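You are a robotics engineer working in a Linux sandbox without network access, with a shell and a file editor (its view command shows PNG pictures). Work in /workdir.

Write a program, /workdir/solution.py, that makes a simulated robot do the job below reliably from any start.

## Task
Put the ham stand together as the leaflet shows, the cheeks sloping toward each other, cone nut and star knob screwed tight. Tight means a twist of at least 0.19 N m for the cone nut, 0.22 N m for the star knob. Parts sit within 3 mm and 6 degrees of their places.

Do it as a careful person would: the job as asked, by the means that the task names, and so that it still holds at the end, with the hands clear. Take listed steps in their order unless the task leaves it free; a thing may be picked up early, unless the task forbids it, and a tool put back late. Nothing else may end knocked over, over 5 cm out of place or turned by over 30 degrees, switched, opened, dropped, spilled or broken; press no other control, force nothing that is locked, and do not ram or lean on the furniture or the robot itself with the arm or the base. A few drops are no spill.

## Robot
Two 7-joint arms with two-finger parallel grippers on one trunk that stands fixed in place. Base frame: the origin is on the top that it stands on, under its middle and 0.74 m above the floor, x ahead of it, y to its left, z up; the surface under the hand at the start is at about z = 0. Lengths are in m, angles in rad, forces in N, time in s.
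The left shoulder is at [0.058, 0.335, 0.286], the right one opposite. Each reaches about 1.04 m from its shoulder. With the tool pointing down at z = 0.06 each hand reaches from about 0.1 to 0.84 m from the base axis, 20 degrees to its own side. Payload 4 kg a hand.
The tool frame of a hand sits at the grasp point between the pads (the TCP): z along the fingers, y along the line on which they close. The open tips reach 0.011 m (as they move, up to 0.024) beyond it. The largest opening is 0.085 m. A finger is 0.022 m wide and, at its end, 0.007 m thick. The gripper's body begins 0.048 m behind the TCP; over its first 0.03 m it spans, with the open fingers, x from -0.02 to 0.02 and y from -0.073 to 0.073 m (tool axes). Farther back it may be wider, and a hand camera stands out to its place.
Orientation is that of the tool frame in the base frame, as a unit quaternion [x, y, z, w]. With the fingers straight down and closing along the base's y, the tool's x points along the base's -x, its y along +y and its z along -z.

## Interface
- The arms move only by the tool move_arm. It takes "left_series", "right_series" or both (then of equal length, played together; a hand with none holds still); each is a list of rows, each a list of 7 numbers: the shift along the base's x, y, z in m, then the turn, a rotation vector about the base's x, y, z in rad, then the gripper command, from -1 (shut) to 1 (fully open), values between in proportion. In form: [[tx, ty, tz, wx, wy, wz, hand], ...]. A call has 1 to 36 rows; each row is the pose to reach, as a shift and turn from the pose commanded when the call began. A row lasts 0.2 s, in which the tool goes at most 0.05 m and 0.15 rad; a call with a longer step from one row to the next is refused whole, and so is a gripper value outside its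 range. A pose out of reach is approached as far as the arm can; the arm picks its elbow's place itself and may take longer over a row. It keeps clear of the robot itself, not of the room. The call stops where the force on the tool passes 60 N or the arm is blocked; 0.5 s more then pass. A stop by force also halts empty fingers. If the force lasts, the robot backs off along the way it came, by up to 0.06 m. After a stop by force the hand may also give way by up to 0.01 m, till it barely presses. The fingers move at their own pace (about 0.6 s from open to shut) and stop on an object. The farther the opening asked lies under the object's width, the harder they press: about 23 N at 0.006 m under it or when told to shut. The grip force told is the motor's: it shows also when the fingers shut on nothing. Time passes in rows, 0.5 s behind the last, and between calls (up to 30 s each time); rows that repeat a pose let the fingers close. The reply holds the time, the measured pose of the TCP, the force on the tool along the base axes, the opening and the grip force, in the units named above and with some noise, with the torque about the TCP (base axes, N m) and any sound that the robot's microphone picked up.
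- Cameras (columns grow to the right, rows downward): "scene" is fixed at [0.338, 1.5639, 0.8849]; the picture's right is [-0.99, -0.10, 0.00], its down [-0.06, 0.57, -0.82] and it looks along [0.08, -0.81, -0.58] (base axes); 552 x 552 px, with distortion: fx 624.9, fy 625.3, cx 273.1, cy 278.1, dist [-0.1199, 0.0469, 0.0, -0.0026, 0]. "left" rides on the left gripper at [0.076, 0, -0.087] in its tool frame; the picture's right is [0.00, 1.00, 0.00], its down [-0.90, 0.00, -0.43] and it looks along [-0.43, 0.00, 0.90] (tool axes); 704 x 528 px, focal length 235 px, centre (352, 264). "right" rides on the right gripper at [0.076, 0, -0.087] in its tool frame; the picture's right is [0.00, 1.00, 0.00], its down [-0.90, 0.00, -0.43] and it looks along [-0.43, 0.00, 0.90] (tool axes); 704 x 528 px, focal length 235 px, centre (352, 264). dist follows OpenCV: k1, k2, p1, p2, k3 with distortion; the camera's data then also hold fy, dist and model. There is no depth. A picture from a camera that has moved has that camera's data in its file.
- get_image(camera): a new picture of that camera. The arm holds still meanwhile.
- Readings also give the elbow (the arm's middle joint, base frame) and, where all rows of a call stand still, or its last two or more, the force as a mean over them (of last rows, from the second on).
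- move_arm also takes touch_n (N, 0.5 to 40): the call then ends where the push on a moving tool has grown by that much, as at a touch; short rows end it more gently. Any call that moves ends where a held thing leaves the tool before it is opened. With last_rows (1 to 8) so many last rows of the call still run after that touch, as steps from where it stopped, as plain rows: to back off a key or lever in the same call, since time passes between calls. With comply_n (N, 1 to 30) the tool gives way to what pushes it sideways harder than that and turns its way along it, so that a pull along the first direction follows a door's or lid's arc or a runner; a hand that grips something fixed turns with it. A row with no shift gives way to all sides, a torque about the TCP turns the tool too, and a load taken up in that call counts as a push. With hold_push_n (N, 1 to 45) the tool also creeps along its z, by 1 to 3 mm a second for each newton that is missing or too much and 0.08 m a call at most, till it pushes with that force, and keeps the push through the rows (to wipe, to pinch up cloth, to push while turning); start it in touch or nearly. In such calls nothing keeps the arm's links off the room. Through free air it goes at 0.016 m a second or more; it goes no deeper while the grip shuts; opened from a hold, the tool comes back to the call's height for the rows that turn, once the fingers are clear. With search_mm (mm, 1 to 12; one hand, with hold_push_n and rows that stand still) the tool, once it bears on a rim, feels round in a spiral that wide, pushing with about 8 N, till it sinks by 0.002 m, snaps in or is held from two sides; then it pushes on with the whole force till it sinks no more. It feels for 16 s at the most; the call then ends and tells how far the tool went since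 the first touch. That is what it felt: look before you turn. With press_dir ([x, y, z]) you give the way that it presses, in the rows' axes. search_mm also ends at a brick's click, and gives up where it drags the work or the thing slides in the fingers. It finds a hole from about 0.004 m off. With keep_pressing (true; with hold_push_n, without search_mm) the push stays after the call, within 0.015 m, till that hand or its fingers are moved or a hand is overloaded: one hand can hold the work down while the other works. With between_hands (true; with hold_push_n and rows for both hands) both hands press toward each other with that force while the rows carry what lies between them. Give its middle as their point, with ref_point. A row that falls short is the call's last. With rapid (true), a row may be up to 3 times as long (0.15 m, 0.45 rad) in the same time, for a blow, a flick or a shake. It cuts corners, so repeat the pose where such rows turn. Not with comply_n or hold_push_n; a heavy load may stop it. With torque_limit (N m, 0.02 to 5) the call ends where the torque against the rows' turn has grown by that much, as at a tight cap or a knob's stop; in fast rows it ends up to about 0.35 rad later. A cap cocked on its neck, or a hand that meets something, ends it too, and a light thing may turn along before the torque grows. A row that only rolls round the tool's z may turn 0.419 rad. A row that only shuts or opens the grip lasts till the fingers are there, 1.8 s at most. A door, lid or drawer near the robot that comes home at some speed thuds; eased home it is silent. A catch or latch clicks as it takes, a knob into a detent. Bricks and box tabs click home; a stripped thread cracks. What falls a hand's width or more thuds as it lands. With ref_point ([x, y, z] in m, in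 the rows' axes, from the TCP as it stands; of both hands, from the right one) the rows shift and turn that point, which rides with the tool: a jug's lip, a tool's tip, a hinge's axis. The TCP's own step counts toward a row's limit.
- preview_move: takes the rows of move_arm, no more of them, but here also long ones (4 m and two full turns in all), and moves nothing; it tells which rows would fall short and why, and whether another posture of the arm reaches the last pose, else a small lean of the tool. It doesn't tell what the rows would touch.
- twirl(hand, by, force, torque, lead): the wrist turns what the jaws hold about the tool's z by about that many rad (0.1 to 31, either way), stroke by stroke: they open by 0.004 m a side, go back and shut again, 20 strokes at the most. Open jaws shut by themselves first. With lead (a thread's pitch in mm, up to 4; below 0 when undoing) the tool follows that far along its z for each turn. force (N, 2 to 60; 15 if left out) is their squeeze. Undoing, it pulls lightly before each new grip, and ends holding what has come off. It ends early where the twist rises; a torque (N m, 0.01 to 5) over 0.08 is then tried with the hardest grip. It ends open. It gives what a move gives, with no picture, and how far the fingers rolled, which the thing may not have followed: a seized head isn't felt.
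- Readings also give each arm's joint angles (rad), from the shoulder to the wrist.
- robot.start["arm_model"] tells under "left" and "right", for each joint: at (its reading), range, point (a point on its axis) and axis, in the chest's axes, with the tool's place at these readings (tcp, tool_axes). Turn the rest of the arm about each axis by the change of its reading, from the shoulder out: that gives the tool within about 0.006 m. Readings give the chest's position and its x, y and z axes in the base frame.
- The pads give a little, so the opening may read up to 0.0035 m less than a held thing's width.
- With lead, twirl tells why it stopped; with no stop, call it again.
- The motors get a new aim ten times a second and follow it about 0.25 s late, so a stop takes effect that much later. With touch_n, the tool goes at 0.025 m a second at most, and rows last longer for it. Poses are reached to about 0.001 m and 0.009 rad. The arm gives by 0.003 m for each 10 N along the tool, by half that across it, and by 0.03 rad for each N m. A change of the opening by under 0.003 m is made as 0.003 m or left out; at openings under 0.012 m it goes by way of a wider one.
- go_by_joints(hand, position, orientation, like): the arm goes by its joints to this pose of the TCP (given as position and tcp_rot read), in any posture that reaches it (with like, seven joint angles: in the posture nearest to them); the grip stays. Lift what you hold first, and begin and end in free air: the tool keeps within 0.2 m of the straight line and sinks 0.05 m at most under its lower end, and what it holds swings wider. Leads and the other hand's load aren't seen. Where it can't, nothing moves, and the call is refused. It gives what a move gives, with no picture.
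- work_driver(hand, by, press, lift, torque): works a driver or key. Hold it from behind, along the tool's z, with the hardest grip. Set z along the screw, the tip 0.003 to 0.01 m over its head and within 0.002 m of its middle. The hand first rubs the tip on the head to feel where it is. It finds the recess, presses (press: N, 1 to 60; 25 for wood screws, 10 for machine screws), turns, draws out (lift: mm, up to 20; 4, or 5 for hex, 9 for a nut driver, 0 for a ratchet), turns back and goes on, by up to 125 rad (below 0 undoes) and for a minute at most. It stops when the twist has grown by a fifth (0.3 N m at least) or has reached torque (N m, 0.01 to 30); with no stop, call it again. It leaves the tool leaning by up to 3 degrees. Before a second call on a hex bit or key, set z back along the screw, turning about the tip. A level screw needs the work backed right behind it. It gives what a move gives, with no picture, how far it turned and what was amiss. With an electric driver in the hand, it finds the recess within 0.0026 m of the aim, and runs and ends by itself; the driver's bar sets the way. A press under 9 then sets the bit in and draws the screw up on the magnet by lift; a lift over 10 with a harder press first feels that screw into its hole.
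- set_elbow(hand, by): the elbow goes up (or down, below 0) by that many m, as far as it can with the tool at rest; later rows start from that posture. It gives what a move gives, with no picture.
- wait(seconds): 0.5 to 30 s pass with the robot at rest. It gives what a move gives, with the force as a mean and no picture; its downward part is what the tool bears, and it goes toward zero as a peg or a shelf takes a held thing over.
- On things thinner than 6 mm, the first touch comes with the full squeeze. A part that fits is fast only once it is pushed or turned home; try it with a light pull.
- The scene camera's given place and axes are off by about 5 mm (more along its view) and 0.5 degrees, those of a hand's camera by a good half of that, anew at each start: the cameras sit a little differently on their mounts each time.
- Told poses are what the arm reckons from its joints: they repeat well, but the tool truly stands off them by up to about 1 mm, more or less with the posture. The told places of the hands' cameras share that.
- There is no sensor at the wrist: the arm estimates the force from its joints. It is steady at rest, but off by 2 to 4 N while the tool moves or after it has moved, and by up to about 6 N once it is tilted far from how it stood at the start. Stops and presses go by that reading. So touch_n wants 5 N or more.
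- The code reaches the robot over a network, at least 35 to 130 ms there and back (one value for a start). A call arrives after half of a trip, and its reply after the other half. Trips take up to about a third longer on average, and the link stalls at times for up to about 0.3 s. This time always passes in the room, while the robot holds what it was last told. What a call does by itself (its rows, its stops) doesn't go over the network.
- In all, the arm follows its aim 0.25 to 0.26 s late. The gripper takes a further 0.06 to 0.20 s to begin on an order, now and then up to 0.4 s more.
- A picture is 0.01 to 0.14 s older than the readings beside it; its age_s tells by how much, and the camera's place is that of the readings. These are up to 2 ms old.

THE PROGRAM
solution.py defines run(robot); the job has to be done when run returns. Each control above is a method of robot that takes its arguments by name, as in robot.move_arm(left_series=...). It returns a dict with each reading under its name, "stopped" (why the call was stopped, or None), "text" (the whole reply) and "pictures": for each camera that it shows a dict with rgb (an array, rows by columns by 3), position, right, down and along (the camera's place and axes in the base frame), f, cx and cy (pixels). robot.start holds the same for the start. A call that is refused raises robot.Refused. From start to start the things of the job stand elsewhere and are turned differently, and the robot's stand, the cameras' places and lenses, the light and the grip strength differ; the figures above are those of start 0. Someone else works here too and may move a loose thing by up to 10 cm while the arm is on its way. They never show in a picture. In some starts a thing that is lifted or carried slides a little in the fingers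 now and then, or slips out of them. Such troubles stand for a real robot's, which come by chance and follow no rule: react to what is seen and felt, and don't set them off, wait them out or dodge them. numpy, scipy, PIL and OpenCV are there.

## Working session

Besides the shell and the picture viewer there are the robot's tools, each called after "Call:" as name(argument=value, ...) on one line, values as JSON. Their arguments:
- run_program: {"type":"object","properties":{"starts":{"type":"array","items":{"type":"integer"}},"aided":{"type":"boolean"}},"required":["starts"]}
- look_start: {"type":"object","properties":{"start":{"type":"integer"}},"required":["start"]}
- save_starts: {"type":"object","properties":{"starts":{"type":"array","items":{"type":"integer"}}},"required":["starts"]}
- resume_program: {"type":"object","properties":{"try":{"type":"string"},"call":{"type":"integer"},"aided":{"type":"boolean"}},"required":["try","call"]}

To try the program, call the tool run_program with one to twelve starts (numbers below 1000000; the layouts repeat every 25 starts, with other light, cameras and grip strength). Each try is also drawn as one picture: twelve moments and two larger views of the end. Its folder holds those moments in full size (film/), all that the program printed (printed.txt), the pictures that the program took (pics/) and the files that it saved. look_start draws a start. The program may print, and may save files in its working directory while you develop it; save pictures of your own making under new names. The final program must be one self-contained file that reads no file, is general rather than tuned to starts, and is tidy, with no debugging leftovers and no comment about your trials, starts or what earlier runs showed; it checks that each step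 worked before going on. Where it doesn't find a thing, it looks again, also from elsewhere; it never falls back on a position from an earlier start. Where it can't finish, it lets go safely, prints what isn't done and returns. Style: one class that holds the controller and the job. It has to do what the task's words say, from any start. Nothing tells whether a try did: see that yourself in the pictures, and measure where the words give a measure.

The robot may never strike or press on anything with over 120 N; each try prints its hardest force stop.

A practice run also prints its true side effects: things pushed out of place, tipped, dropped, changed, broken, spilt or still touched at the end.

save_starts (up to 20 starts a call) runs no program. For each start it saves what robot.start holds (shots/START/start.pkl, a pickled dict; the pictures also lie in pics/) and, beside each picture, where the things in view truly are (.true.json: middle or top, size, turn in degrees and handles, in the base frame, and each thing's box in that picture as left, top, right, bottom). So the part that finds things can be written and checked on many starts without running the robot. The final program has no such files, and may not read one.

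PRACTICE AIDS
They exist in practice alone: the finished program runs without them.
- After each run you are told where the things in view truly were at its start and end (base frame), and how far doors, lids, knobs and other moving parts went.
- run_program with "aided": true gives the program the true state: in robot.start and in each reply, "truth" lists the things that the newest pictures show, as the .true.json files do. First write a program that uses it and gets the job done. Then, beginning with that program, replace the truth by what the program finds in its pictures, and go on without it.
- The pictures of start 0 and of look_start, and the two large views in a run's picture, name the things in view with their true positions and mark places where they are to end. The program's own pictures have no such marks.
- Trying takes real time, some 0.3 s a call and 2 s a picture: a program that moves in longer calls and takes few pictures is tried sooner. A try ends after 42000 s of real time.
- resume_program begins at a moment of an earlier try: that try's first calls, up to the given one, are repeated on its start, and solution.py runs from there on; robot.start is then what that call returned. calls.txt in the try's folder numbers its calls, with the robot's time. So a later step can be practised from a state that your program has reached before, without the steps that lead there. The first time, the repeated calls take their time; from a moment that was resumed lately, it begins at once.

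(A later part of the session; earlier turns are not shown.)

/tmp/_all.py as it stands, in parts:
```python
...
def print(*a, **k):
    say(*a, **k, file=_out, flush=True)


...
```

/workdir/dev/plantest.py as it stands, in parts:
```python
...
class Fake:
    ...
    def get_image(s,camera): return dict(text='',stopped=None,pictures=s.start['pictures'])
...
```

View /workdir/v/a.png

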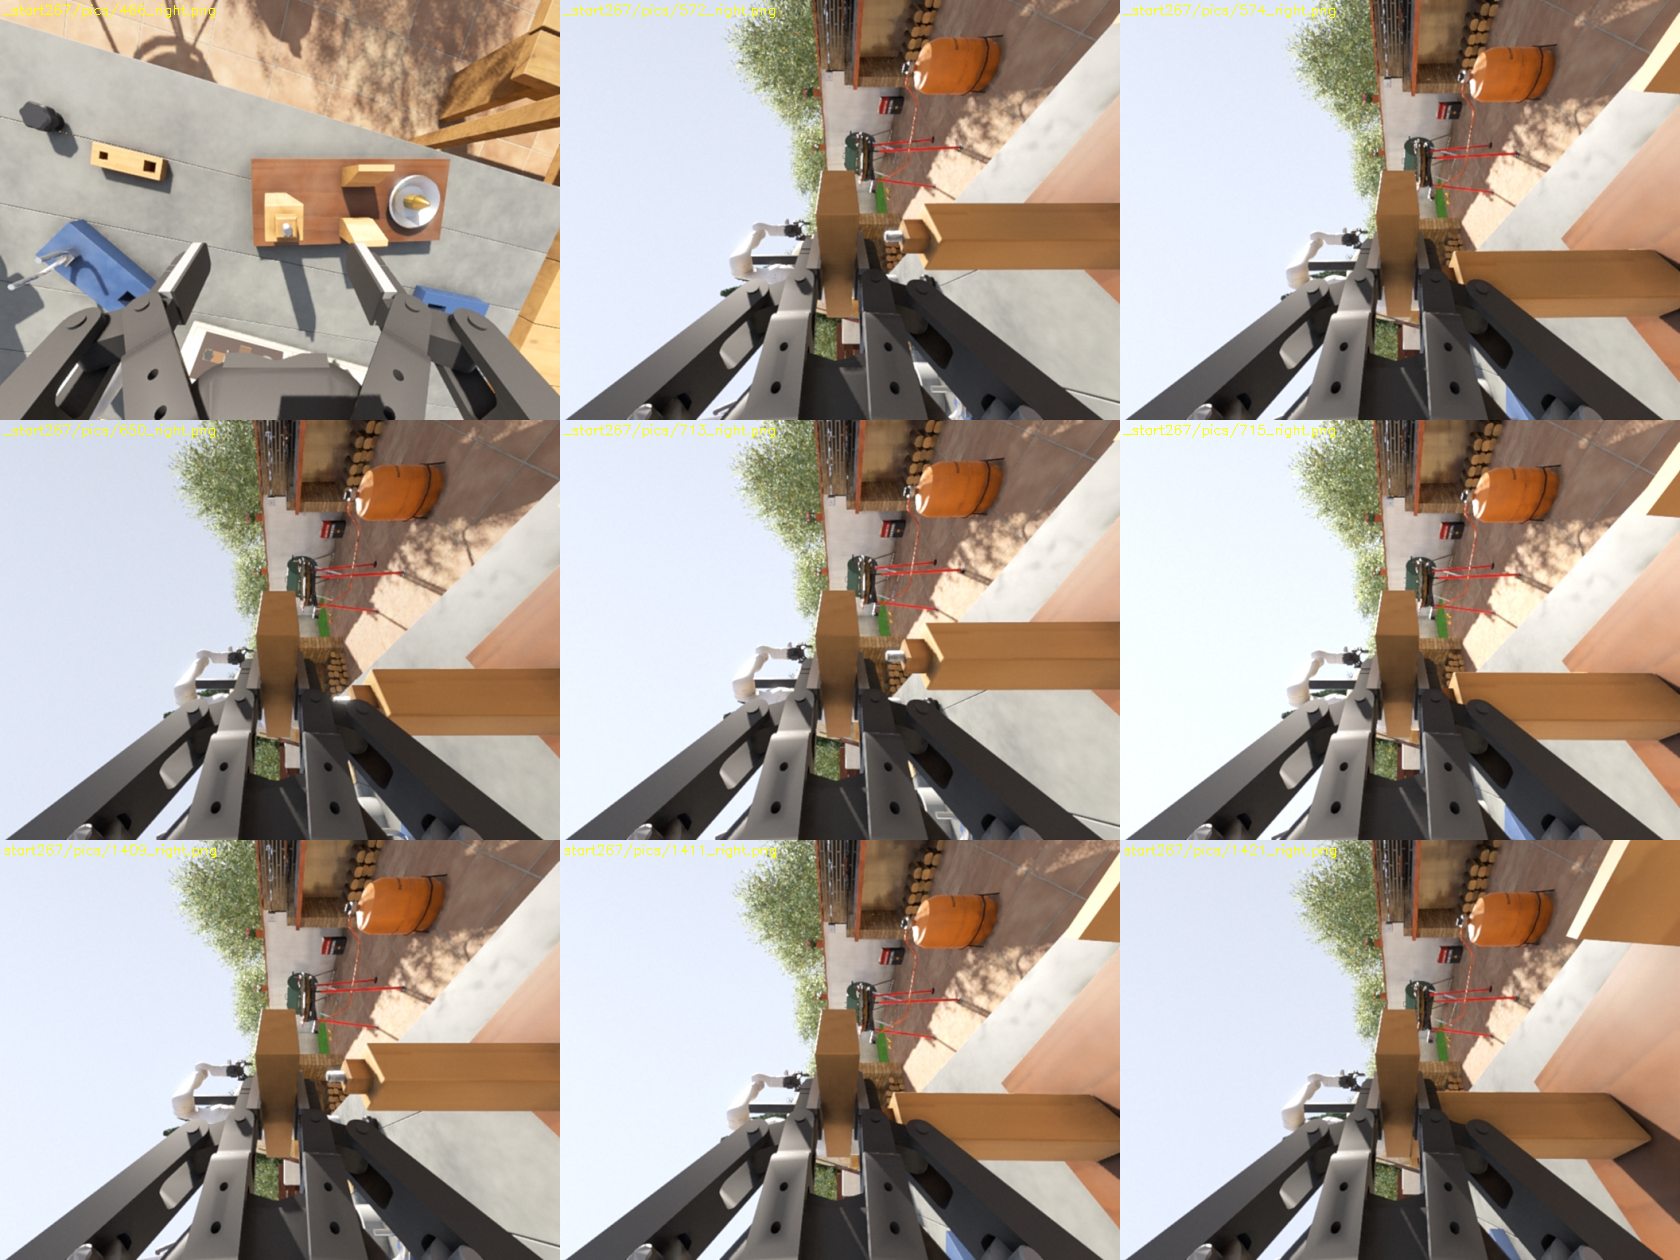

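```bash
cd /workdir && grep -l "plan arm .* w0.018 " runs/0*/log.txt; for f in $(grep -l "plan arm .* w0.018 " runs/0[2-9]*/log.txt); do echo $f; grep -A22 "plan arm .* w0.018 " $f | grep -E "plan|lower|TROUBLE|inspect" | cut -c1-120 | head -12; done; grep -h "TROUBLE" runs/02[6-9]*/log.txt runs/03*/log.txt | sed 's/.*Error: //' | sort | uniq -c | sort -rn | head -30; sed -n '/twirl/p' runs/046_start268/log.txt | head -8 | cut -c1-420
cat > solution.py <<'E'
def run(robot):
    s = robot.start
    print(s["right_position"], s["right_wrist_force"], s["right_gripper_width"], [l for l in s["text"].split("\n") if not l.startswith(("left", "right", "chest"))])
    r = robot.get_image(camera="right")
    print([(t["name"], t["centre"], t["yaw"]) for t in r["truth"] if t["name"] in ("cone nut", "ham stand board")])
E
```

```text
     10 the cone nut slipped out of the fingers
      8 the steel dish slipped out of the fingers
      5 the arm slipped out of the fingers
      2 there is no way to put the cone nut there
      2 the star knob slipped out of the fingers
      2 the second cheek slipped out of the fingers
      2 the post slipped out of the fingers
      2 the hoof rest has slid in the fingers
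      2 the grip missed the arm
      1 there is no way to put the hoof rest there
      1 the way to the cone nut is blocked
      1 the way to a free spot is blocked
      1 the post doesn't stay still in the fingers
      1 the post can't be carried to its place
      1 no hand can get at the second cheek
  [196] twirl {'hand': 'right', 'by': 8, 'lead': 1.0, 'force': 20, 'torque': 0.29} [626.3 -287.8 66.0] F [0.1, 0.4, 2.5] T [-0.11, -0.01, -0.19] w 0.0416 0.1 fingers rolled: 7.994 | strokes: 4
  [198] twirl {'hand': 'right', 'by': 8, 'lead': 1.0, 'force': 20, 'torque': 0.29} [626.8 -287.3 64.8] F [-0.5, -0.2, -1.0] T [0.07, -0.08, -0.18] w 0.0416 0.1 fingers rolled: 7.994 | strokes: 4
  [200] twirl {'hand': 'right', 'by': 8, 'lead': 1.0, 'force': 20, 'torque': 0.29} [626.7 -287.1 63.0] F [0.5, -0.4, -0.5] T [0.01, -0.04, -0.11] w 0.0416 0.0 fingers rolled: 7.994 | strokes: 4
  [202] twirl {'hand': 'right', 'by': 8, 'lead': 1.0, 'force': 20, 'torque': 0.29} [626.4 -286.8 62.4] F [-1.3, -2.0, 1.1] T [0.45, -0.3, -0.12] w 0.0416 0.0 fingers rolled: 7.994 | strokes: 4
  [204] twirl {'hand': 'right', 'by': 8, 'lead': 1.0, 'force': 20, 'torque': 0.29} [626.2 -286.8 60.6] F [-2.1, 0.8, -1.2] T [-0.07, -0.33, -0.08] w 0.0413 0.0 fingers rolled: 6.632 | strokes: 5 | stopped: the twist at the wrist rose to the torque asked for
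  [206] twirl {'hand': 'right', 'by': 8, 'lead': 1.0, 'force': 60, 'torque': 0.29} [626.5 -287.6 62.1] F [-0.2, 0.2, 1.7] T [0.08, -0.02, -0.06] w 0.0403 0.1 fingers rolled: 7.994 | strokes: 4
  [608] twirl {'hand': 'right', 'by': 8, 'lead': 1.25, 'force': 20, 'torque': 0.5} [458.3 -114.9 230.5] F [-1.1, -0.8, 0.1] T [0.2, -0.32, -0.12] w 0.0611 0.2 fingers rolled: 7.994 | strokes: 4
  [610] twirl {'hand': 'right', 'by': 8, 'lead': 1.25, 'force': 20, 'torque': 0.5} [457.4 -115.2 228.6] F [-1.0, 1.6, 0.5] T [-0.24, -0.37, -0.17] w 0.0611 0.0 fingers rolled: 7.994 | strokes: 4
```

Call:
resume_program(try="045_start268", call=262, aided=true)

```text
start 268: the program ran to its end; ended at 771 s after 1 calls; force stops 0; side effects: none; picture: runs/047_start268/film.png
truly, at the start (base frame, m): ham stand board middle [0.553, -0.212, 0.02], turned 135.0 degrees; stand post middle [0.358, -0.276, 0.1], turned -112.0 degrees; stand arm middle [0.384, 0.015, 0.009], turned 32.0 degrees; hoof rest middle [0.146, -0.04, 0.049], turned 138.0 degrees; side cheek middle [0.684, -0.129, 0.039], turned 161.0 degrees; side cheek middle [0.681, -0.598, 0.039], turned 116.0 degrees; steel dish middle [0.819, -0.387, 0.008], turned -38.0 degrees; cone nut middle [0.645, -0.658, 0.014], turned -94.0 degrees; star knob middle [0.278, -0.031, 0.014], turned 45.0 degrees; leaflet middle [0.38, -0.515, 0.133], turned 133.0 degrees
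truly, at the end (base frame, m): ham stand board middle [0.554, -0.212, 0.02], turned 135.0 degrees; stand post middle [0.358, -0.276, 0.1], turned -112.0 degrees; stand arm middle [0.384, 0.015, 0.009], turned 32.0 degrees; hoof rest middle [0.146, -0.04, 0.049], turned 138.0 degrees; side cheek middle [0.684, -0.129, 0.039], turned 161.0 degrees; side cheek middle [0.681, -0.598, 0.039], turned 116.0 degrees; steel dish middle [0.627, -0.287, 0.036], turned -17.0 degrees; cone nut middle [0.628, -0.286, 0.051], turned -67.0 degrees; star knob middle [0.278, -0.031, 0.014], turned 45.0 degrees; cheek holder middle [0.686, -0.474, 0.013], turned 135.0 degrees; leaflet middle [0.38, -0.515, 0.133], turned 133.0 degrees
[0.628, -0.2858, 0.0613] [-2.1, 0.3, 0.3] 0.0409 ['clock: 771.3', 'fingers rolled: 6.702', 'strokes: 7']
[('ham stand board', [0.554, -0.212, 0.02], 135.0), ('cone nut', [0.628, -0.286, 0.051], -67.0)]
```

Call:
resume_program(try="045_start268", call=268, aided=true)

```text
start 268: the program ran to its end; ended at 948 s after 1 calls; force stops 0; side effects: none; picture: runs/048_start268/film.png
truly, at the start (base frame, m): ham stand board middle [0.553, -0.212, 0.02], turned 135.0 degrees; stand post middle [0.358, -0.276, 0.1], turned -112.0 degrees; stand arm middle [0.384, 0.015, 0.009], turned 32.0 degrees; hoof rest middle [0.146, -0.04, 0.049], turned 138.0 degrees; side cheek middle [0.684, -0.129, 0.039], turned 161.0 degrees; side cheek middle [0.681, -0.598, 0.039], turned 116.0 degrees; steel dish middle [0.819, -0.387, 0.008], turned -38.0 degrees; cone nut middle [0.645, -0.658, 0.014], turned -94.0 degrees; star knob middle [0.278, -0.031, 0.014], turned 45.0 degrees; leaflet middle [0.38, -0.515, 0.133], turned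 133.0 degrees
truly, at the end (base frame, m): ham stand board middle [0.554, -0.212, 0.02], turned 135.0 degrees; stand post middle [0.358, -0.276, 0.1], turned -112.0 degrees; stand arm middle [0.384, 0.015, 0.009], turned 32.0 degrees; hoof rest middle [0.146, -0.04, 0.049], turned 138.0 degrees; side cheek middle [0.684, -0.129, 0.039], turned 161.0 degrees; side cheek middle [0.681, -0.598, 0.039], turned 116.0 degrees; steel dish middle [0.628, -0.286, 0.036], turned -17.0 degrees; cone nut middle [0.628, -0.286, 0.051], turned -68.0 degrees; star knob middle [0.278, -0.031, 0.014], turned 45.0 degrees; cheek holder middle [0.686, -0.474, 0.013], turned 135.0 degrees; leaflet middle [0.38, -0.515, 0.133], turned 133.0 degrees
[0.6273, -0.2857, 0.0624] [-0.3, 0.5, -2.3] 0.0416 ['clock: 947.9', 'fingers rolled: 5.463', 'strokes: 10']
[('ham stand board', [0.554, -0.212, 0.02], 135.0), ('cone nut', [0.628, -0.286, 0.051], -68.0)]
```

Call:
resume_program(try="045_start268", call=323, aided=true)

```text
start 268: the program ran to its end; ended at 1387 s after 1 calls; force stops 0; side effects: none; picture: runs/049_start268/film.png
truly, at the start (base frame, m): ham stand board middle [0.553, -0.212, 0.02], turned 135.0 degrees; stand post middle [0.358, -0.276, 0.1], turned -112.0 degrees; stand arm middle [0.384, 0.015, 0.009], turned 32.0 degrees; hoof rest middle [0.146, -0.04, 0.049], turned 138.0 degrees; side cheek middle [0.684, -0.129, 0.039], turned 161.0 degrees; side cheek middle [0.681, -0.598, 0.039], turned 116.0 degrees; steel dish middle [0.819, -0.387, 0.008], turned -38.0 degrees; cone nut middle [0.645, -0.658, 0.014], turned -94.0 degrees; star knob middle [0.278, -0.031, 0.014], turned 45.0 degrees; leaflet middle [0.38, -0.515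, 0.133], turned 133.0 degrees
truly, at the end (base frame, m): ham stand board middle [0.577, -0.224, 0.02], turned 134.0 degrees; stand post middle [0.358, -0.276, 0.1], turned -112.0 degrees; stand arm middle [0.384, 0.015, 0.009], turned 32.0 degrees; hoof rest middle [0.146, -0.04, 0.049], turned 138.0 degrees; side cheek middle [0.684, -0.129, 0.039], turned 161.0 degrees; side cheek middle [0.681, -0.598, 0.039], turned 116.0 degrees; steel dish middle [0.649, -0.3, 0.036], turned -18.0 degrees; cone nut middle [0.649, -0.3, 0.051], turned -70.0 degrees; star knob middle [0.278, -0.031, 0.014], turned 45.0 degrees; cheek holder middle [0.686, -0.474, 0.013], turned 135.0 degrees; leaflet middle [0.38, -0.515, 0.133], turned 133.0 degrees
[0.6496, -0.3003, 0.0608] [-2.9, 0.0, -0.9] 0.0416 ['clock: 1387.3', 'fingers rolled: 7.994', 'strokes: 7']
[('ham stand board', [0.577, -0.224, 0.02], 134.0), ('cone nut', [0.649, -0.3, 0.051], -70.0)]
```

Call:
resume_program(try="045_start268", call=260, aided=true)

```text
start 268: the program ran to its end; ended at 706 s after 1 calls; force stops 0; side effects: none; picture: runs/050_start268/film.png
truly, at the start (base frame, m): ham stand board middle [0.553, -0.212, 0.02], turned 135.0 degrees; stand post middle [0.358, -0.276, 0.1], turned -112.0 degrees; stand arm middle [0.384, 0.015, 0.009], turned 32.0 degrees; hoof rest middle [0.146, -0.04, 0.049], turned 138.0 degrees; side cheek middle [0.684, -0.129, 0.039], turned 161.0 degrees; side cheek middle [0.681, -0.598, 0.039], turned 116.0 degrees; steel dish middle [0.819, -0.387, 0.008], turned -38.0 degrees; cone nut middle [0.645, -0.658, 0.014], turned -94.0 degrees; star knob middle [0.278, -0.031, 0.014], turned 45.0 degrees; leaflet middle [0.38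, -0.515, 0.133], turned 133.0 degrees
truly, at the end (base frame, m): ham stand board middle [0.554, -0.212, 0.02], turned 135.0 degrees; stand post middle [0.358, -0.276, 0.1], turned -112.0 degrees; stand arm middle [0.384, 0.015, 0.009], turned 32.0 degrees; hoof rest middle [0.146, -0.04, 0.049], turned 138.0 degrees; side cheek middle [0.684, -0.129, 0.039], turned 161.0 degrees; side cheek middle [0.681, -0.598, 0.039], turned 116.0 degrees; steel dish middle [0.627, -0.287, 0.036], turned -17.0 degrees; cone nut middle [0.628, -0.286, 0.051], turned -64.0 degrees; star knob middle [0.278, -0.031, 0.014], turned 45.0 degrees; cheek holder middle [0.686, -0.474, 0.013], turned 135.0 degrees; leaflet middle [0.38, -0.515, 0.133], turned 133.0 degrees
[0.6287, -0.2839, 0.0613] [-1.2, 1.8, -0.5] 0.0403 ['clock: 705.8', 'fingers rolled: 7.994', 'strokes: 6']
[('ham stand board', [0.554, -0.212, 0.02], 135.0), ('cone nut', [0.628, -0.286, 0.051], -64.0)]
```

Call:
resume_program(try="045_start268", call=270, aided=true)

```text
start 268: the program ran to its end; ended at 965 s after 1 calls; force stops 0; side effects: ham cone is still touched; picture: runs/051_start268/film.png
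truly, at the start (base frame, m): ham stand board middle [0.553, -0.212, 0.02], turned 135.0 degrees; stand post middle [0.358, -0.276, 0.1], turned -112.0 degrees; stand arm middle [0.384, 0.015, 0.009], turned 32.0 degrees; hoof rest middle [0.146, -0.04, 0.049], turned 138.0 degrees; side cheek middle [0.684, -0.129, 0.039], turned 161.0 degrees; side cheek middle [0.681, -0.598, 0.039], turned 116.0 degrees; steel dish middle [0.819, -0.387, 0.008], turned -38.0 degrees; cone nut middle [0.645, -0.658, 0.014], turned -94.0 degrees; star knob middle [0.278, -0.031, 0.014], turned 45.0 degrees; leaflet middle [0.38, -0.515, 0.133], turned 133.0 degrees
truly, at the end (base frame, m): ham stand board middle [0.576, -0.224, 0.02], turned 134.0 degrees; stand post middle [0.358, -0.276, 0.1], turned -112.0 degrees; stand arm middle [0.384, 0.015, 0.009], turned 32.0 degrees; hoof rest middle [0.146, -0.04, 0.049], turned 138.0 degrees; side cheek middle [0.684, -0.129, 0.039], turned 161.0 degrees; side cheek middle [0.681, -0.598, 0.039], turned 116.0 degrees; steel dish middle [0.648, -0.301, 0.036], turned -18.0 degrees; cone nut middle [0.649, -0.3, 0.051], turned -69.0 degrees; star knob middle [0.278, -0.031, 0.014], turned 45.0 degrees; cheek holder middle [0.686, -0.474, 0.013], turned 135.0 degrees; leaflet middle [0.38, -0.515, 0.133], turned 133.0 degrees
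[0.6289, -0.286, 0.0665] [-1.7, 1.4, -1.9] 0.0 ['clock: 965.3', 'fingers rolled: 0.0', 'strokes: 0', 'stopped: the grip shut on nothing']
[('ham stand board', [0.576, -0.224, 0.02], 134.0), ('cone nut', [0.649, -0.3, 0.051], -69.0)]
```

```bash
cd /workdir; grep -h "twirl.*'lead': 1.0" runs/0[2-4]*/log.txt | sed 's/.*force.: \([0-9]*\), .torque.: \([0-9.]*\)}.*fingers rolled: \([0-9.]*\) | strokes: \([0-9]*\)/\1 \2 \3 \4/' | awk '{r=($3>7.9)?"full":"part"; s=($4>4)?"more":"<=4"; $3=r; $4=s; print}' | sed 's/at about \([0-9.]*\) N m/at about \1/' | sort | uniq -c | sort -rn | cut -c1-230 | head -40
```

```text
    150 20 0.29 full <=4
     38 20 0.29 full more
     32 60 0.29 part <=4 | stopped: the twist at the wrist rose to the torque asked for
     27 20 0.29 part <=4 | stopped: the twist at the wrist rose to the torque asked for
     20 20 0.29 part more | stopped: the twist at the wrist rose to the torque asked for
     12 20 0.29000000000000004 full more
     10 20 0.29 part more
      6 60 0.29 part more | stopped: the twist at the wrist rose to the torque asked for
      4 60 0.29 full more
      4 20 0.29000000000000004 part <=4 | stopped: the twist at the wrist rose to the torque asked for
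      2 20 0.6 part <=4
      2 20 0.4 part <=4
      2 20 0.29 full more | stopped: the twist at the wrist rose to the torque asked for
      1 60 0.29 part more
      1 60 0.29 full <=4
      1 20 2.5 part <=4
      1 20 1.4 part <=4
      1 20 1.0 part <=4
      1 20 0.9 part <=4
      1 20 0.29 part <=4
      1 20 0.19 part <=4 | stopped: the twist at the wrist rose to the torque asked for
      1 20 0.1 part <=4 | stopped: the twist at the wrist rose to the torque asked for
```

```bash
cd /workdir && cp dev/solution_045.py solution.py && cmp solution.py dev/solution_045.py && echo same; wc solution.py; python3 -c "import ast;ast.parse(open('solution.py').read());print('ok')"; grep -n "open(\|pickle\|truth\|imwrite\|np.save\|np.load" solution.py | head; grep -n "^class \|^def " solution.py | head -80
```

```text
same
  1806  12137 100833 solution.py
ok
19:def pose(position=(0, 0, 0), turn=(0, 0, 0)):
30:def spin(angle, axis=Z):
34:def inverse(frame):
38:def carry(frame, points):
43:def turn_between(first, second):
48:def dot(first, second):
52:def length(vectors):
56:def unit(vectors):
60:def apart(first, second):
65:def heading(vectors):
71:def box(x, y, z):
77:def ring(radius, z, count=24, x=0.0):
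82:def lathe(*profile, count=24, x=0.0):
86:def ball(radius):
90:def window(x, y, z, wide, deep):
94:def hulls(solids):
100:def shape(solids, marks=()):
123:def fingertip(opening):
128:def grips(point, closing, width, angles, depths, cost=0.0, ahead=-Z, play=18):
140:def dish_grips():
157:def resting(model, down):
165:def outline_points(model):
171:def kind(name, model, colour, twins=(np.eye(4),), downs=(-Z,), holds=(), hearts=(), tenon=0, bulk=None):
182:def folds(count):
186:def middle_of(kind, place):
190:def lowest(kind, place):
194:def righted(place, up, point):
199:def upper_side(kind, place):
205:def laid_flat(kind, place):
214:def misfit(kind, place, seat):
221:def hexagon(radius, z):
226:def fork():
234:def dish_wall():
241:def prism(wide, profile):
309:def make_view(picture):
326:def eye_of(view):
330:def project(view, local):
338:def sample(image, pixels):
343:def screened(points, eye, planes, skin=0.0):
353:def hidden(points, eye, screens):
363:def visible_edges(model, place, view, spacing=3.0):
384:def nearest_edges(view, pixels, normals, reach):
401:def edge_terms(model, place, view, reach):
418:def twist_map(frame):
424:def fit(model, place, views, freedom, pivot=None, reaches=(6, 4, 3, 2, 2, 2), calibrate=False):
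477:def read_cues(view):
496:def rays_of(view, across, down):
500:def depth_map(view):
519:def aspects(name):
546:def probe(view, local):
553:def likeness(kind, places, views, blur, count=64, benefit=0.0):
585:def distinct(kind, places, scores, count):
597:def climb(kind, places, views, freedom, chance):
616:def variants(kind, places):
623:def settle(kind, places, views, freedom, pivot=None, known=()):
637:def on_table(spots, radius, views):
657:def posture(shoulder, tools):
677:def to_polar(shoulder, tool):
688:def from_polar(shoulder, polar):
696:def polar_span(change):
701:def polar_path(stations):
707:def detours(first, last, chance):
725:def bent(stations, chance):
735:def easing(at_ends, to_ends, rate, most):
740:def paced(tools, step):
752:def straight(start, end, step=0.01):
762:def hand_balls(opening):
777:def swept(balls):
783:def hand_screens(opening):
794:def limb_balls(shoulder, elbow, wrist):
802:def obstacle(frame, model):
809:def clearance(centres, radii, obstacles, far=0.05):
834:class HamStand:
1805:def run(robot):
```

```bash
cd /workdir && cat dev/end045.txt | head -100; ls; ls dev | head -100
```

```text
259 585 -255 -31  701 -324 106 150  672 -306 187 -32  642 -287 219 148  559 -290 47 149  604 -215 47 -31  495 -202 36 0  495 -202 51 0  701 -324 210 0
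260 542 -316 -57  615 -430 106 33  597 -400 187 -59  580 -370 219 121  577 -288 47 -57  502 -336 47 123  485 -229 36 0  485 -228 51 0  615 -430 210 0
261 744 -290 135  648 -195 106 135  673 -220 187 135  698 -245 219 135  717 -325 47 136  779 -263 47 -44  819 -363 36 0  819 -364 51 0  648 -195 210 0
262 505 -326 133  412 -227 106 133  436 -253 187 133  460 -278 219 131  476 -360 47 133  540 -300 47 -46  576 -403 36 0  576 -403 51 0  413 -227 210 0
263 563 -358 -145  453 -436 106 35  482 -416 187 -146  510 -396 219 34  542 -319 47 35  593 -391 47 -145  649 -298 36 0  649 -297 51 0  453 -435 210 0
264 525 -358 -147  411 -431 106 -57  441 -412 187 -147  470 -393 219 33  505 -318 47 33  553 -392 47 -147  613 -301 36 0  613 -301 51 0  411 -431 210 0
266 505 -129 42  605 -38 106 42  579 -61 187 42  554 -85 219 42  472 -99 47 42  531 -165 47 -138  427 -199 36 0  427 -199 51 0  605 -38 210 0
267 606 -302 149  489 -233 106 -31  520 -251 187 149  550 -269 219 -31  588 -342 47 149  632 -266 47 -31  696 -354 36 0  696 -355 51 0  489 -233 210 0
268 577 -224 134  483 -126 106 -46  507 -152 187 132  531 -178 219 -47  612 -197 47 -47  548 -258 47 134  649 -300 36 0  649 -300 51 0  483 -126 210 0
269 445 -273 30  562 -206 106 -60  531 -222 187 28  500 -239 219 27  462 -314 47 -150  418 -237 47 30  353 -324 36 0  353 -325 51 0  562 -206 210 0
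270 570 -372 56  646 -261 106 56  626 -289 187 55  606 -318 219 -126  604 -401 47 -124  531 -351 47 56  511 -459 36 0  511 -459 51 0  646 -261 210 0
271 509 -264 -151  391 -330 106 120  422 -313 187 -151  453 -297 219 29  492 -223 47 29  535 -299 47 -151  600 -211 36 0  600 -212 51 0  391 -330 210 0
__pycache__
dev
pics
runs
shots
solution.py
start0
v
aid.py
base.py
build.sh
cal.py
chain.py
col.py
cover.py
d1.py
det1.py
dims.py
dims2.py
dishbias.py
drops.py
e1.py
ed.py
end029.txt
end032.txt
end033.txt
end036.txt
end045.txt
endcheck.py
endfit.py
fin.py
final.py
fits.py
gone.py
ih.py
ih2.py
ih3.py
inhand.py
lay.py
lean.py
lib.py
m1.py
m2.py
m3.py
m4.py
meas.py
mem.py
mock.py
mont.py
mount0L.pkl
mount4L.pkl
moved.py
noway.py
peril.py
picks.py
plantest.py
pv.py
routes.py
rt.py
slips.py
solution_029.py
solution_032.py
solution_036.py
solution_038.py
solution_045.py
src
src_028
src_029
src_032
src_036
src_038
src_045
src_ctx4
src_ctx6
src_ctx7
st.py
stats.py
sweep.py
truth.py
turns.py
x1.py
x2.py
x3.py
x4.py
x5.py
x6.py
x7.py
x8.py
```

```bash
cd /workdir && ls -lt runs | head -20; df -h . | tail -1
```

```text
total 692
drwxr-xr-x 4 agent agent 4096 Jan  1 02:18 051_start268
drwxr-xr-x 4 agent agent 4096 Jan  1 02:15 050_start268
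drwxr-xr-x 4 agent agent 4096 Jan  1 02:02 049_start268
drwxr-xr-x 4 agent agent 4096 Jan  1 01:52 048_start268
drwxr-xr-x 4 agent agent 4096 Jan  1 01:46 047_start268
drwxr-xr-x 4 agent agent 4096 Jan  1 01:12 046_start268
drwxr-xr-x 4 agent agent 4096 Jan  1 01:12 046_start267
drwxr-xr-x 4 agent agent 4096 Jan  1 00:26 045_start267
drwxr-xr-x 4 agent agent 4096 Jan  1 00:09 045_start268
drwxr-xr-x 4 agent agent 4096 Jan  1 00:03 045_start266
drwxr-xr-x 4 agent agent 4096 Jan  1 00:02 045_start271
drwxr-xr-x 4 agent agent 4096 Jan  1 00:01 045_start270
drwxr-xr-x 4 agent agent 4096 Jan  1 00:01 045_start262
drwxr-xr-x 4 agent agent 4096 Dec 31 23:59 045_start259
drwxr-xr-x 4 agent agent 4096 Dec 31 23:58 045_start264
drwxr-xr-x 4 agent agent 4096 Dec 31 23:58 045_start260
drwxr-xr-x 4 agent agent 4096 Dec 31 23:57 045_start269
drwxr-xr-x 4 agent agent 4096 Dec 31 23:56 045_start261
drwxr-xr-x 4 agent agent 4096 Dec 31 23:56 045_start263
/dev/vda        252G   13G   69G  16% /
```

```bash
cd /workdir && sed -n 1,310p solution.py
```

```text
import contextlib
import functools
import itertools
import re
from types import SimpleNamespace as Record

import cv2
import numpy as np
from scipy import ndimage
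from scipy.spatial import ConvexHull
from scipy.spatial.transform import Rotation, Slerp

X, Y, Z = np.eye(3)
MM = 0.001


# ---------------------------------------------------------------- poses

def pose(position=(0, 0, 0), turn=(0, 0, 0)):
    """A 4 x 4 pose from a position and a rotation vector; both may be stacks."""
    position, turn = np.broadcast_arrays(np.asarray(position, float), np.asarray(turn, float))
    result = np.zeros(position.shape[:-1] + (4, 4))
    axes = Rotation.from_rotvec(turn.reshape(-1, 3).copy()).as_matrix()
    result[..., :3, :3] = axes.reshape(position.shape + (3,))
    result[..., :3, 3] = position
    result[..., 3, 3] = 1
    return result


def spin(angle, axis=Z):
    return pose(turn=np.multiply.outer(angle, axis))


def inverse(frame):
    return np.linalg.inv(frame)


def carry(frame, points):
    """Points given in a frame (or a stack of frames), in that frame's parent."""
    return points @ np.swapaxes(frame[..., :3, :3], -1, -2) + frame[..., None, :3, 3]


def turn_between(first, second):
    """The rotation vector, in parent axes, that takes one pose's axes to another's."""
    return Rotation.from_matrix(second[..., :3, :3] @ np.swapaxes(first[..., :3, :3], -1, -2)).as_rotvec()


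def dot(first, second):
    return np.einsum("...i,...i->...", first, second)


def length(vectors):
    return np.sqrt(dot(vectors, vectors))


def unit(vectors):
    return vectors / np.maximum(length(vectors), 1e-12)[..., None]


def apart(first, second):
    """How far two poses lie apart, in m; a turn counts as the way that it takes a point 0.2 m off."""
    return np.maximum(length(first[..., :3, 3] - second[..., :3, 3]), 0.2 * length(turn_between(first, second)))


def heading(vectors):
    return np.arctan2(vectors[..., 1], vectors[..., 0])


# ---------------------------------------------------------------- shapes (sizes in mm)

def box(x, y, z):
    """The corners of a box; each side is a width about zero or a (low, high) pair."""
    sides = [side if np.ndim(side) else (-side / 2, side / 2) for side in (x, y, z)]
    return np.array(list(itertools.product(*sides)), float)


def ring(radius, z, count=24, x=0.0):
    angles = np.arange(count) * 2 * np.pi / count
    return np.column_stack([x + radius * np.cos(angles), radius * np.sin(angles), np.full(count, z)])


def lathe(*profile, count=24, x=0.0):
    return np.vstack([ring(radius, z, count, x) for radius, z in profile])


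def ball(radius):
    return lathe(*[(radius * np.cos(tilt), radius * np.sin(tilt)) for tilt in (-1.2, -0.4, 0.4, 1.2)], count=8)


def window(x, y, z, wide, deep):
    return np.array([[x + i * wide / 2, y + j * deep / 2, z] for i, j in ((1, 1), (-1, 1), (-1, -1), (1, -1))])


def hulls(solids):
    """Convex solids as their corners and the planes that bound them."""
    return Record(solids=[corners * MM for corners in solids],
                  planes=[np.unique(ConvexHull(corners * MM).equations.round(7), axis=0) for corners in solids])


def shape(solids, marks=()):
    """Convex solids, and closed outlines that run anticlockwise on their faces, with a table of their edges."""
    edges = []
    for index, corners in enumerate(solids):
        hull = ConvexHull(corners * MM)
        found = {}
        for facet, beside in enumerate(hull.neighbors):
            for corner, other in enumerate(beside):
                normals = hull.equations[[facet, other], :3]
                if normals[0] @ normals[1] < 0.9999:
                    found[tuple(sorted(np.delete(hull.simplices[facet], corner)))] = normals
        for ends, normals in sorted(found.items()):
            edges.append((hull.points[list(ends)], normals, normals[0] @ normals[1] < 0.77, index))
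    for outline in marks:
        normal = unit(np.cross(outline[1] - outline[0], outline[2] - outline[1]))
        for ends in zip(outline * MM, np.roll(outline, -1, axis=0) * MM):
            edges.append((ends, (normal, normal), True, 0))
    ends, normals, sharp, owner = map(np.array, zip(*edges))
    return Record(ends=ends, normals=normals, sharp=sharp, owner=owner, **vars(hulls(solids)))


# ---------------------------------------------------------------- the things (sizes in mm)

def fingertip(opening):
    """How far the fingertips reach beyond the TCP: they swing forward as the jaws close."""
    return 0.011 + 0.057 * (np.sqrt(1 - (opening / 0.114 - 0.103) ** 2) - 0.766)


def grips(point, closing, width, angles, depths, cost=0.0, ahead=-Z, play=18):
    """Grips in a part's frame: the tips pass a point by a depth, coming in at angles about the closing line."""
    found = []
    for angle, depth, side in itertools.product(angles, depths, (1, -1)):
        along = Rotation.from_rotvec(np.radians(angle) * closing).apply(ahead)
        tool = pose(np.array(point) * MM + along * (depth * MM - fingertip(width * MM)))
        tool[:3, :3] = np.column_stack([np.cross(side * closing, along), side * closing, along])
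        found.append(Record(tool=tool, held=tool, width=width * MM, opening=(width + play) * MM,
                            cost=cost + abs(angle) / 60 + (depths[0] - depth) / 8))
    return found


def dish_grips():
    """Pinches on the wall of the dish. One that is steeper than the wall lets the dish swing into line as it rises.

    They aim a little inside the wall, so that the outer finger lifts the rim before the inner one can press it away.
    """
    def pinch(point, lean, depth, play):
        axes = spin(np.radians(lean), Y)[:3, :3]
        return grips(point, axes[:, 0], 3.5, (0,), (depth,), ahead=-axes[:, 2], play=play)

    found = []
    for point, lean, play, overlap, cost in (((37.5, 0, 7.5), 25, 11.5, 11, 0), ((37, 0, 9.3), 38, 9, 9, 0),
                                             ((36.3, 0, 10.5), 50, 7, 7, 0.6)):
        for grip, held in zip(pinch(point, lean, 0, play), pinch((44.7, 0, 15), 50, overlap, play)):
            found.append(Record(**{**vars(grip), "held": held.tool, "cost": cost}))
    return found


def resting(model, down):
    """The pose of a model that lies on the origin with one of its directions pointing down."""
    frame = pose(turn=Rotation.align_vectors([-Z], [unit(np.array(down, float))])[0].as_rotvec())
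    corners = carry(frame, np.vstack(model.solids))
    low, high = corners.min(axis=0), corners.max(axis=0)
    return pose((-(low[0] + high[0]) / 2, -(low[1] + high[1]) / 2, -low[2])) @ frame


def outline_points(model):
    """Points along a model's edges, thinned to about one in 8 mm."""
    points = np.vstack([np.linspace(*ends, int(length(ends[1] - ends[0]) / 0.012) + 2) for ends in model.ends])
    return points[np.unique((points / 0.008).round(), axis=0, return_index=True)[1]]


def kind(name, model, colour, twins=(np.eye(4),), downs=(-Z,), holds=(), hearts=(), tenon=0, bulk=None):
    """A kind of thing. Twins are the poses that it may as well have, downs the sides on which it can lie,
    hearts the points at which it can be taken whichever way it lies."""
    corners = np.vstack(model.solids)
    middle = (corners.min(axis=0) + corners.max(axis=0)) / 2
    return Record(name=name, model=model, colour=colour, middle=middle, radius=length(corners - middle).max(),
                  twins=np.array(twins), round=len(twins) > 4, smooth=len(twins) > 6, height=corners[:, 2].max(),
                  rests=np.array([resting(model, down) for down in downs]), outline=outline_points(model),
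                  grips=holds, hearts=np.reshape(hearts, (-1, 3)) * MM, tenon=tenon * MM, bulk=bulk or model)


def folds(count):
    return spin(np.arange(count) * 2 * np.pi / count)


def middle_of(kind, place):
    return carry(place, kind.middle[None])[..., 0, :]


def lowest(kind, place):
    return carry(place, kind.outline)[..., 2].min(axis=-1)


def righted(place, up, point):
    """A pose turned about a point by as little as it takes to bring a direction upright."""
    return pose(point, np.cross(up, Z)) @ pose(-point) @ place


def upper_side(kind, place):
    """The direction that would point up if a thing settled on the nearest of its sides."""
    ups = (kind.rests[:, None] @ inverse(kind.twins))[..., 2, :3].reshape(-1, 3)
    return place[:3, :3] @ ups[np.argmax(ups @ place[2, :3])]


def laid_flat(kind, place):
    """The nearest pose in which a thing lies on the table, or None if it is far from any."""
    up = upper_side(kind, place)
    if up[2] < (0.985 if kind.round else 0.995) or abs(lowest(kind, place)) > 0.006:
        return None
    place = righted(place, up, middle_of(kind, place))
    return pose(-lowest(kind, place) * Z) @ place


def misfit(kind, place, seat):
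    """How far a thing's middle is shifted from its seat, by what angle it is turned, and the twin that it lies as."""
    turns = turn_between(np.eye(4), inverse(seat @ kind.twins) @ place)
    best = length(turns).argmin()
    return middle_of(kind, place) - middle_of(kind, seat), length(turns[best] * (1, 1, not kind.round)), kind.twins[best]


def hexagon(radius, z):
    angles = np.radians(np.add.outer(np.arange(6) * 60, (-4, 4))).ravel()
    return np.column_stack([radius * np.cos(angles), radius * np.sin(angles), np.full(12, z)])


def fork():
    """The two bent prongs of the hoof rest, as short straight tubes."""
    bends = np.radians([0, 22.5, 45, 67.5, 90])
    stations = [(27 * np.sin(bend), 57.5 - 27 * np.cos(bend), bend) for bend in bends] + [(27, 78, np.pi / 2)]
    cuts = [carry(pose((0, y, z), (bend - np.pi / 2, 0, 0)), ring(4, 0, 10)) for y, z, bend in stations]
    return [np.vstack(pair) * (1, side, 1) for side in (1, -1) for pair in zip(cuts, cuts[1:])]


def dish_wall():
    """The sloping wall of the dish, as twelve convex pieces."""
    cut = np.array([(29, 0, 0), (46, 0, 13.7), (43.5, 0, 16.2), (28, 0, 3)])
    cuts = carry(spin(np.arange(13) * np.pi / 6), cut)
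    return [np.vstack(pair) for pair in zip(cuts, cuts[1:])]


def prism(wide, profile):
    return np.array([(x, y, z) for x in (-wide / 2, wide / 2) for y, z in profile], float)


FAN = (0, 15, -15, 30, -30, 45, -45)
WIDE_FAN = FAN + (60, -60, 90, -90, 120, -120, 135, -135)

KINDS = {each.name: each for each in (
    kind("board", shape([box(350, 150, (4, 28)), lathe((3, 28), (3, 38.5), (2, 40), count=12, x=-105)],
                        [window(135, 0, 28, 24.5, 24.5), window(-5, 48, 28, 40.6, 12.5),
                         window(-5, -48, 28, 40.6, 12.5)]), "walnut"),
    kind("leaflet", shape([prism(420, [(-96, 0), (-92, 0), (52, 265), (55, 264)])]), "paper",
         bulk=hulls([prism(420, [(-96, 0), (97, 0), (97, 20), (56, 266), (50, 266)])])),
    kind("block", shape([box(190, 80, (0, 26))], [window(-59, 0, 26, 26, 26)]), "blue"),
    kind("holder", shape([box(150, 60, (0, 26))], [window(x, 0, 26, 42, 14) for x in (-40, 40)]), "blue", folds(2)),
    kind("dish", shape([lathe((29, 0), (46, 13.7), (43.5, 16.2), count=32)], [ring(28, 3, 32), ring(3.2, 3, 12)]),
         "steel", folds(24), holds=dish_grips(), bulk=hulls([lathe((29, 0), (29, 3), count=12)] + dish_wall())),
    kind("nut", shape([lathe((13.2, 0), (13.2, 20), count=16), lathe((11.8, 20), (2.4, 40), count=16)],
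                      [ring(3.5, 0, 12)[::-1]]), "brass", folds(24), (-Z, X, (20, 0, 10.8)),
         grips((0, 0, 13), Y, 26.5, (0, 20, 35, 45, 52, 135), (6,), play=14)
         + grips((0, 0, 12), Y, 26.5, (60, 75, 90, 105, 120), (8, 5), play=14)
         + grips((0, 0, 20), Z, 40, (0,), (6, 3), 1.5, -X, 12), [(0, 0, 11)]),
    kind("cheek", shape([prism(52, [(-16, 20), (16, 20), (16, 34), (-7, 78), (-16, 78)]), box(40, (-10, 2), (0.5, 20))]),
         "beech", downs=(-Z, -Y, (0, 44, 23), X, -X),
         holds=grips((0, -4, 45), X, 52, WIDE_FAN, (15, 7)) + grips((0, -8, 50), X, 52, (72,), (7, 3))
         + grips((0, 0, 28), Y, 32, FAN + (60, -60, 90, -90), (5, 0), 2, play=14),
         hearts=[(0, -4, 45), (0, -9, 62)], tenon=20),
    kind("post", shape([box(36, 36, (22, 172)), box(24, 24, (0, 22)), box(18, 18, (172, 189)),
                        lathe((4, 189), (4, 200), count=12)]), "beech", folds(4), (-Z, X),
         grips((0, 0, 148), Y, 36, WIDE_FAN, (12, 8)) + grips((0, 0, 110), Y, 36, (60, 75, 90, -60, -75, -90), (12,), 0.3),
         [(0, 0, 70), (0, 0, 100), (0, 0, 130), (0, 0, 155)], 22),
    kind("arm", shape([box(106, 36, (0, 18))], [window(x, 0, z, size, size)[::way] for x, size in ((35, 18.6), (-35, 12.6))
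                                                for z, way in ((18, 1), (0, -1))]),
         "beech", (np.eye(4), pose(18 * MM * Z, np.pi * X)), (-Z, Y),
         grips((15, 0, 9), Y, 36, FAN, (7, 4, 1.5)) + grips((35, 0, 9), Y, 36, FAN, (7, 4, 1.5), 0.3)
         + grips((-5, 0, 9), Z, 18, FAN, (10,), 1, Y) + grips((-5, 0, 9), Z, 18, FAN, (10,), 1, -Y),
         [(-25, 0, 9), (0, 0, 9), (25, 0, 9)]),
    kind("knob", shape([lathe((15, 0), (15, 14)), np.vstack([hexagon(21, 14), hexagon(21, 25), hexagon(18, 28)])],
                       [ring(4.3, 0, 12)[::-1]]), "black", folds(6), (-Z, Z, Y, (0, 14, -4)),
         grips((0, 0, 19), Y, 38, (0, 15, 30, 45, 180), (12, 8), play=19)
         + grips((0, 0, 19), X, 42, (0, 15, 30, 45, 60, 90, 120), (12, 8), 0.6, play=15)
         + grips((0, 0, 12), X, 42, (120, 135, 150), (10,), 0.6, play=15), [(0, 0, 19)]),
    kind("hoof", shape([box(18, 22, (16, 28)), box(12, 12, (0, 16))] + fork()), "steel", folds(2), (-Z, (1, 0, 0.1)),
         grips((0, 0, 22), X, 18, FAN[:3], (4, 1.5)) + grips((0, 0, 66), Y, 62, WIDE_FAN, (18, 9, 2), 2.5),
         [(0, 0, 22), (0, 0, 32)], 16),
)}

# The steps of the leaflet: a part, its kind, what it goes on, its seat there, how far above that seat it has to pass,
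# how high it rests where it misses its seat, and for a screwed part its thread.
STEPS = [Record(name=name, kind=KINDS[sort], parent=parent, seat=pose(np.array(at) * MM, turn * Z), travel=travel * MM,
                rim=rim * MM, mouth=rim * MM * Z + 35 * MM * X * (sort == "arm"), thread=thread)
         for name, sort, parent, at, turn, travel, rim, thread in (
    ("steel dish", "dish", "board", (-105, 0, 28), 0, 12, 12, None),
    ("cone nut", "nut", "board", (-105, 0, 31), 0, 9, 9, Record(pitch=1.0, tight=0.19, firm=0.29)),
    ("first cheek", "cheek", "board", (-5, -44, 8), 0, 20, 20, None),
    ("second cheek", "cheek", "board", (-5, 44, 8), np.pi, 20, 20, None),
    ("post", "post", "board", (135, 0, 6), 0, 22, 22, None),
    ("arm", "arm", "post", (-35, 0, 172), 0, 28, 17, None),
    ("star knob", "knob", "arm", (35, 0, 18), 0, 10, 10, Record(pitch=1.25, tight=0.22, firm=0.5)),
    ("hoof rest", "hoof", "arm", (-35, 0, 2), 0, 16, 16, None))]
POST, KNOB = STEPS[4], STEPS[6]


# ---------------------------------------------------------------- seeing

MOUNT_DOUBT = (0.004, 0.004, 0.004, 0.008, 0.008, 0.008)


def make_view(picture):
    """A picture as a pinhole view: its told place, its lens and its brightness and colour planes."""
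```

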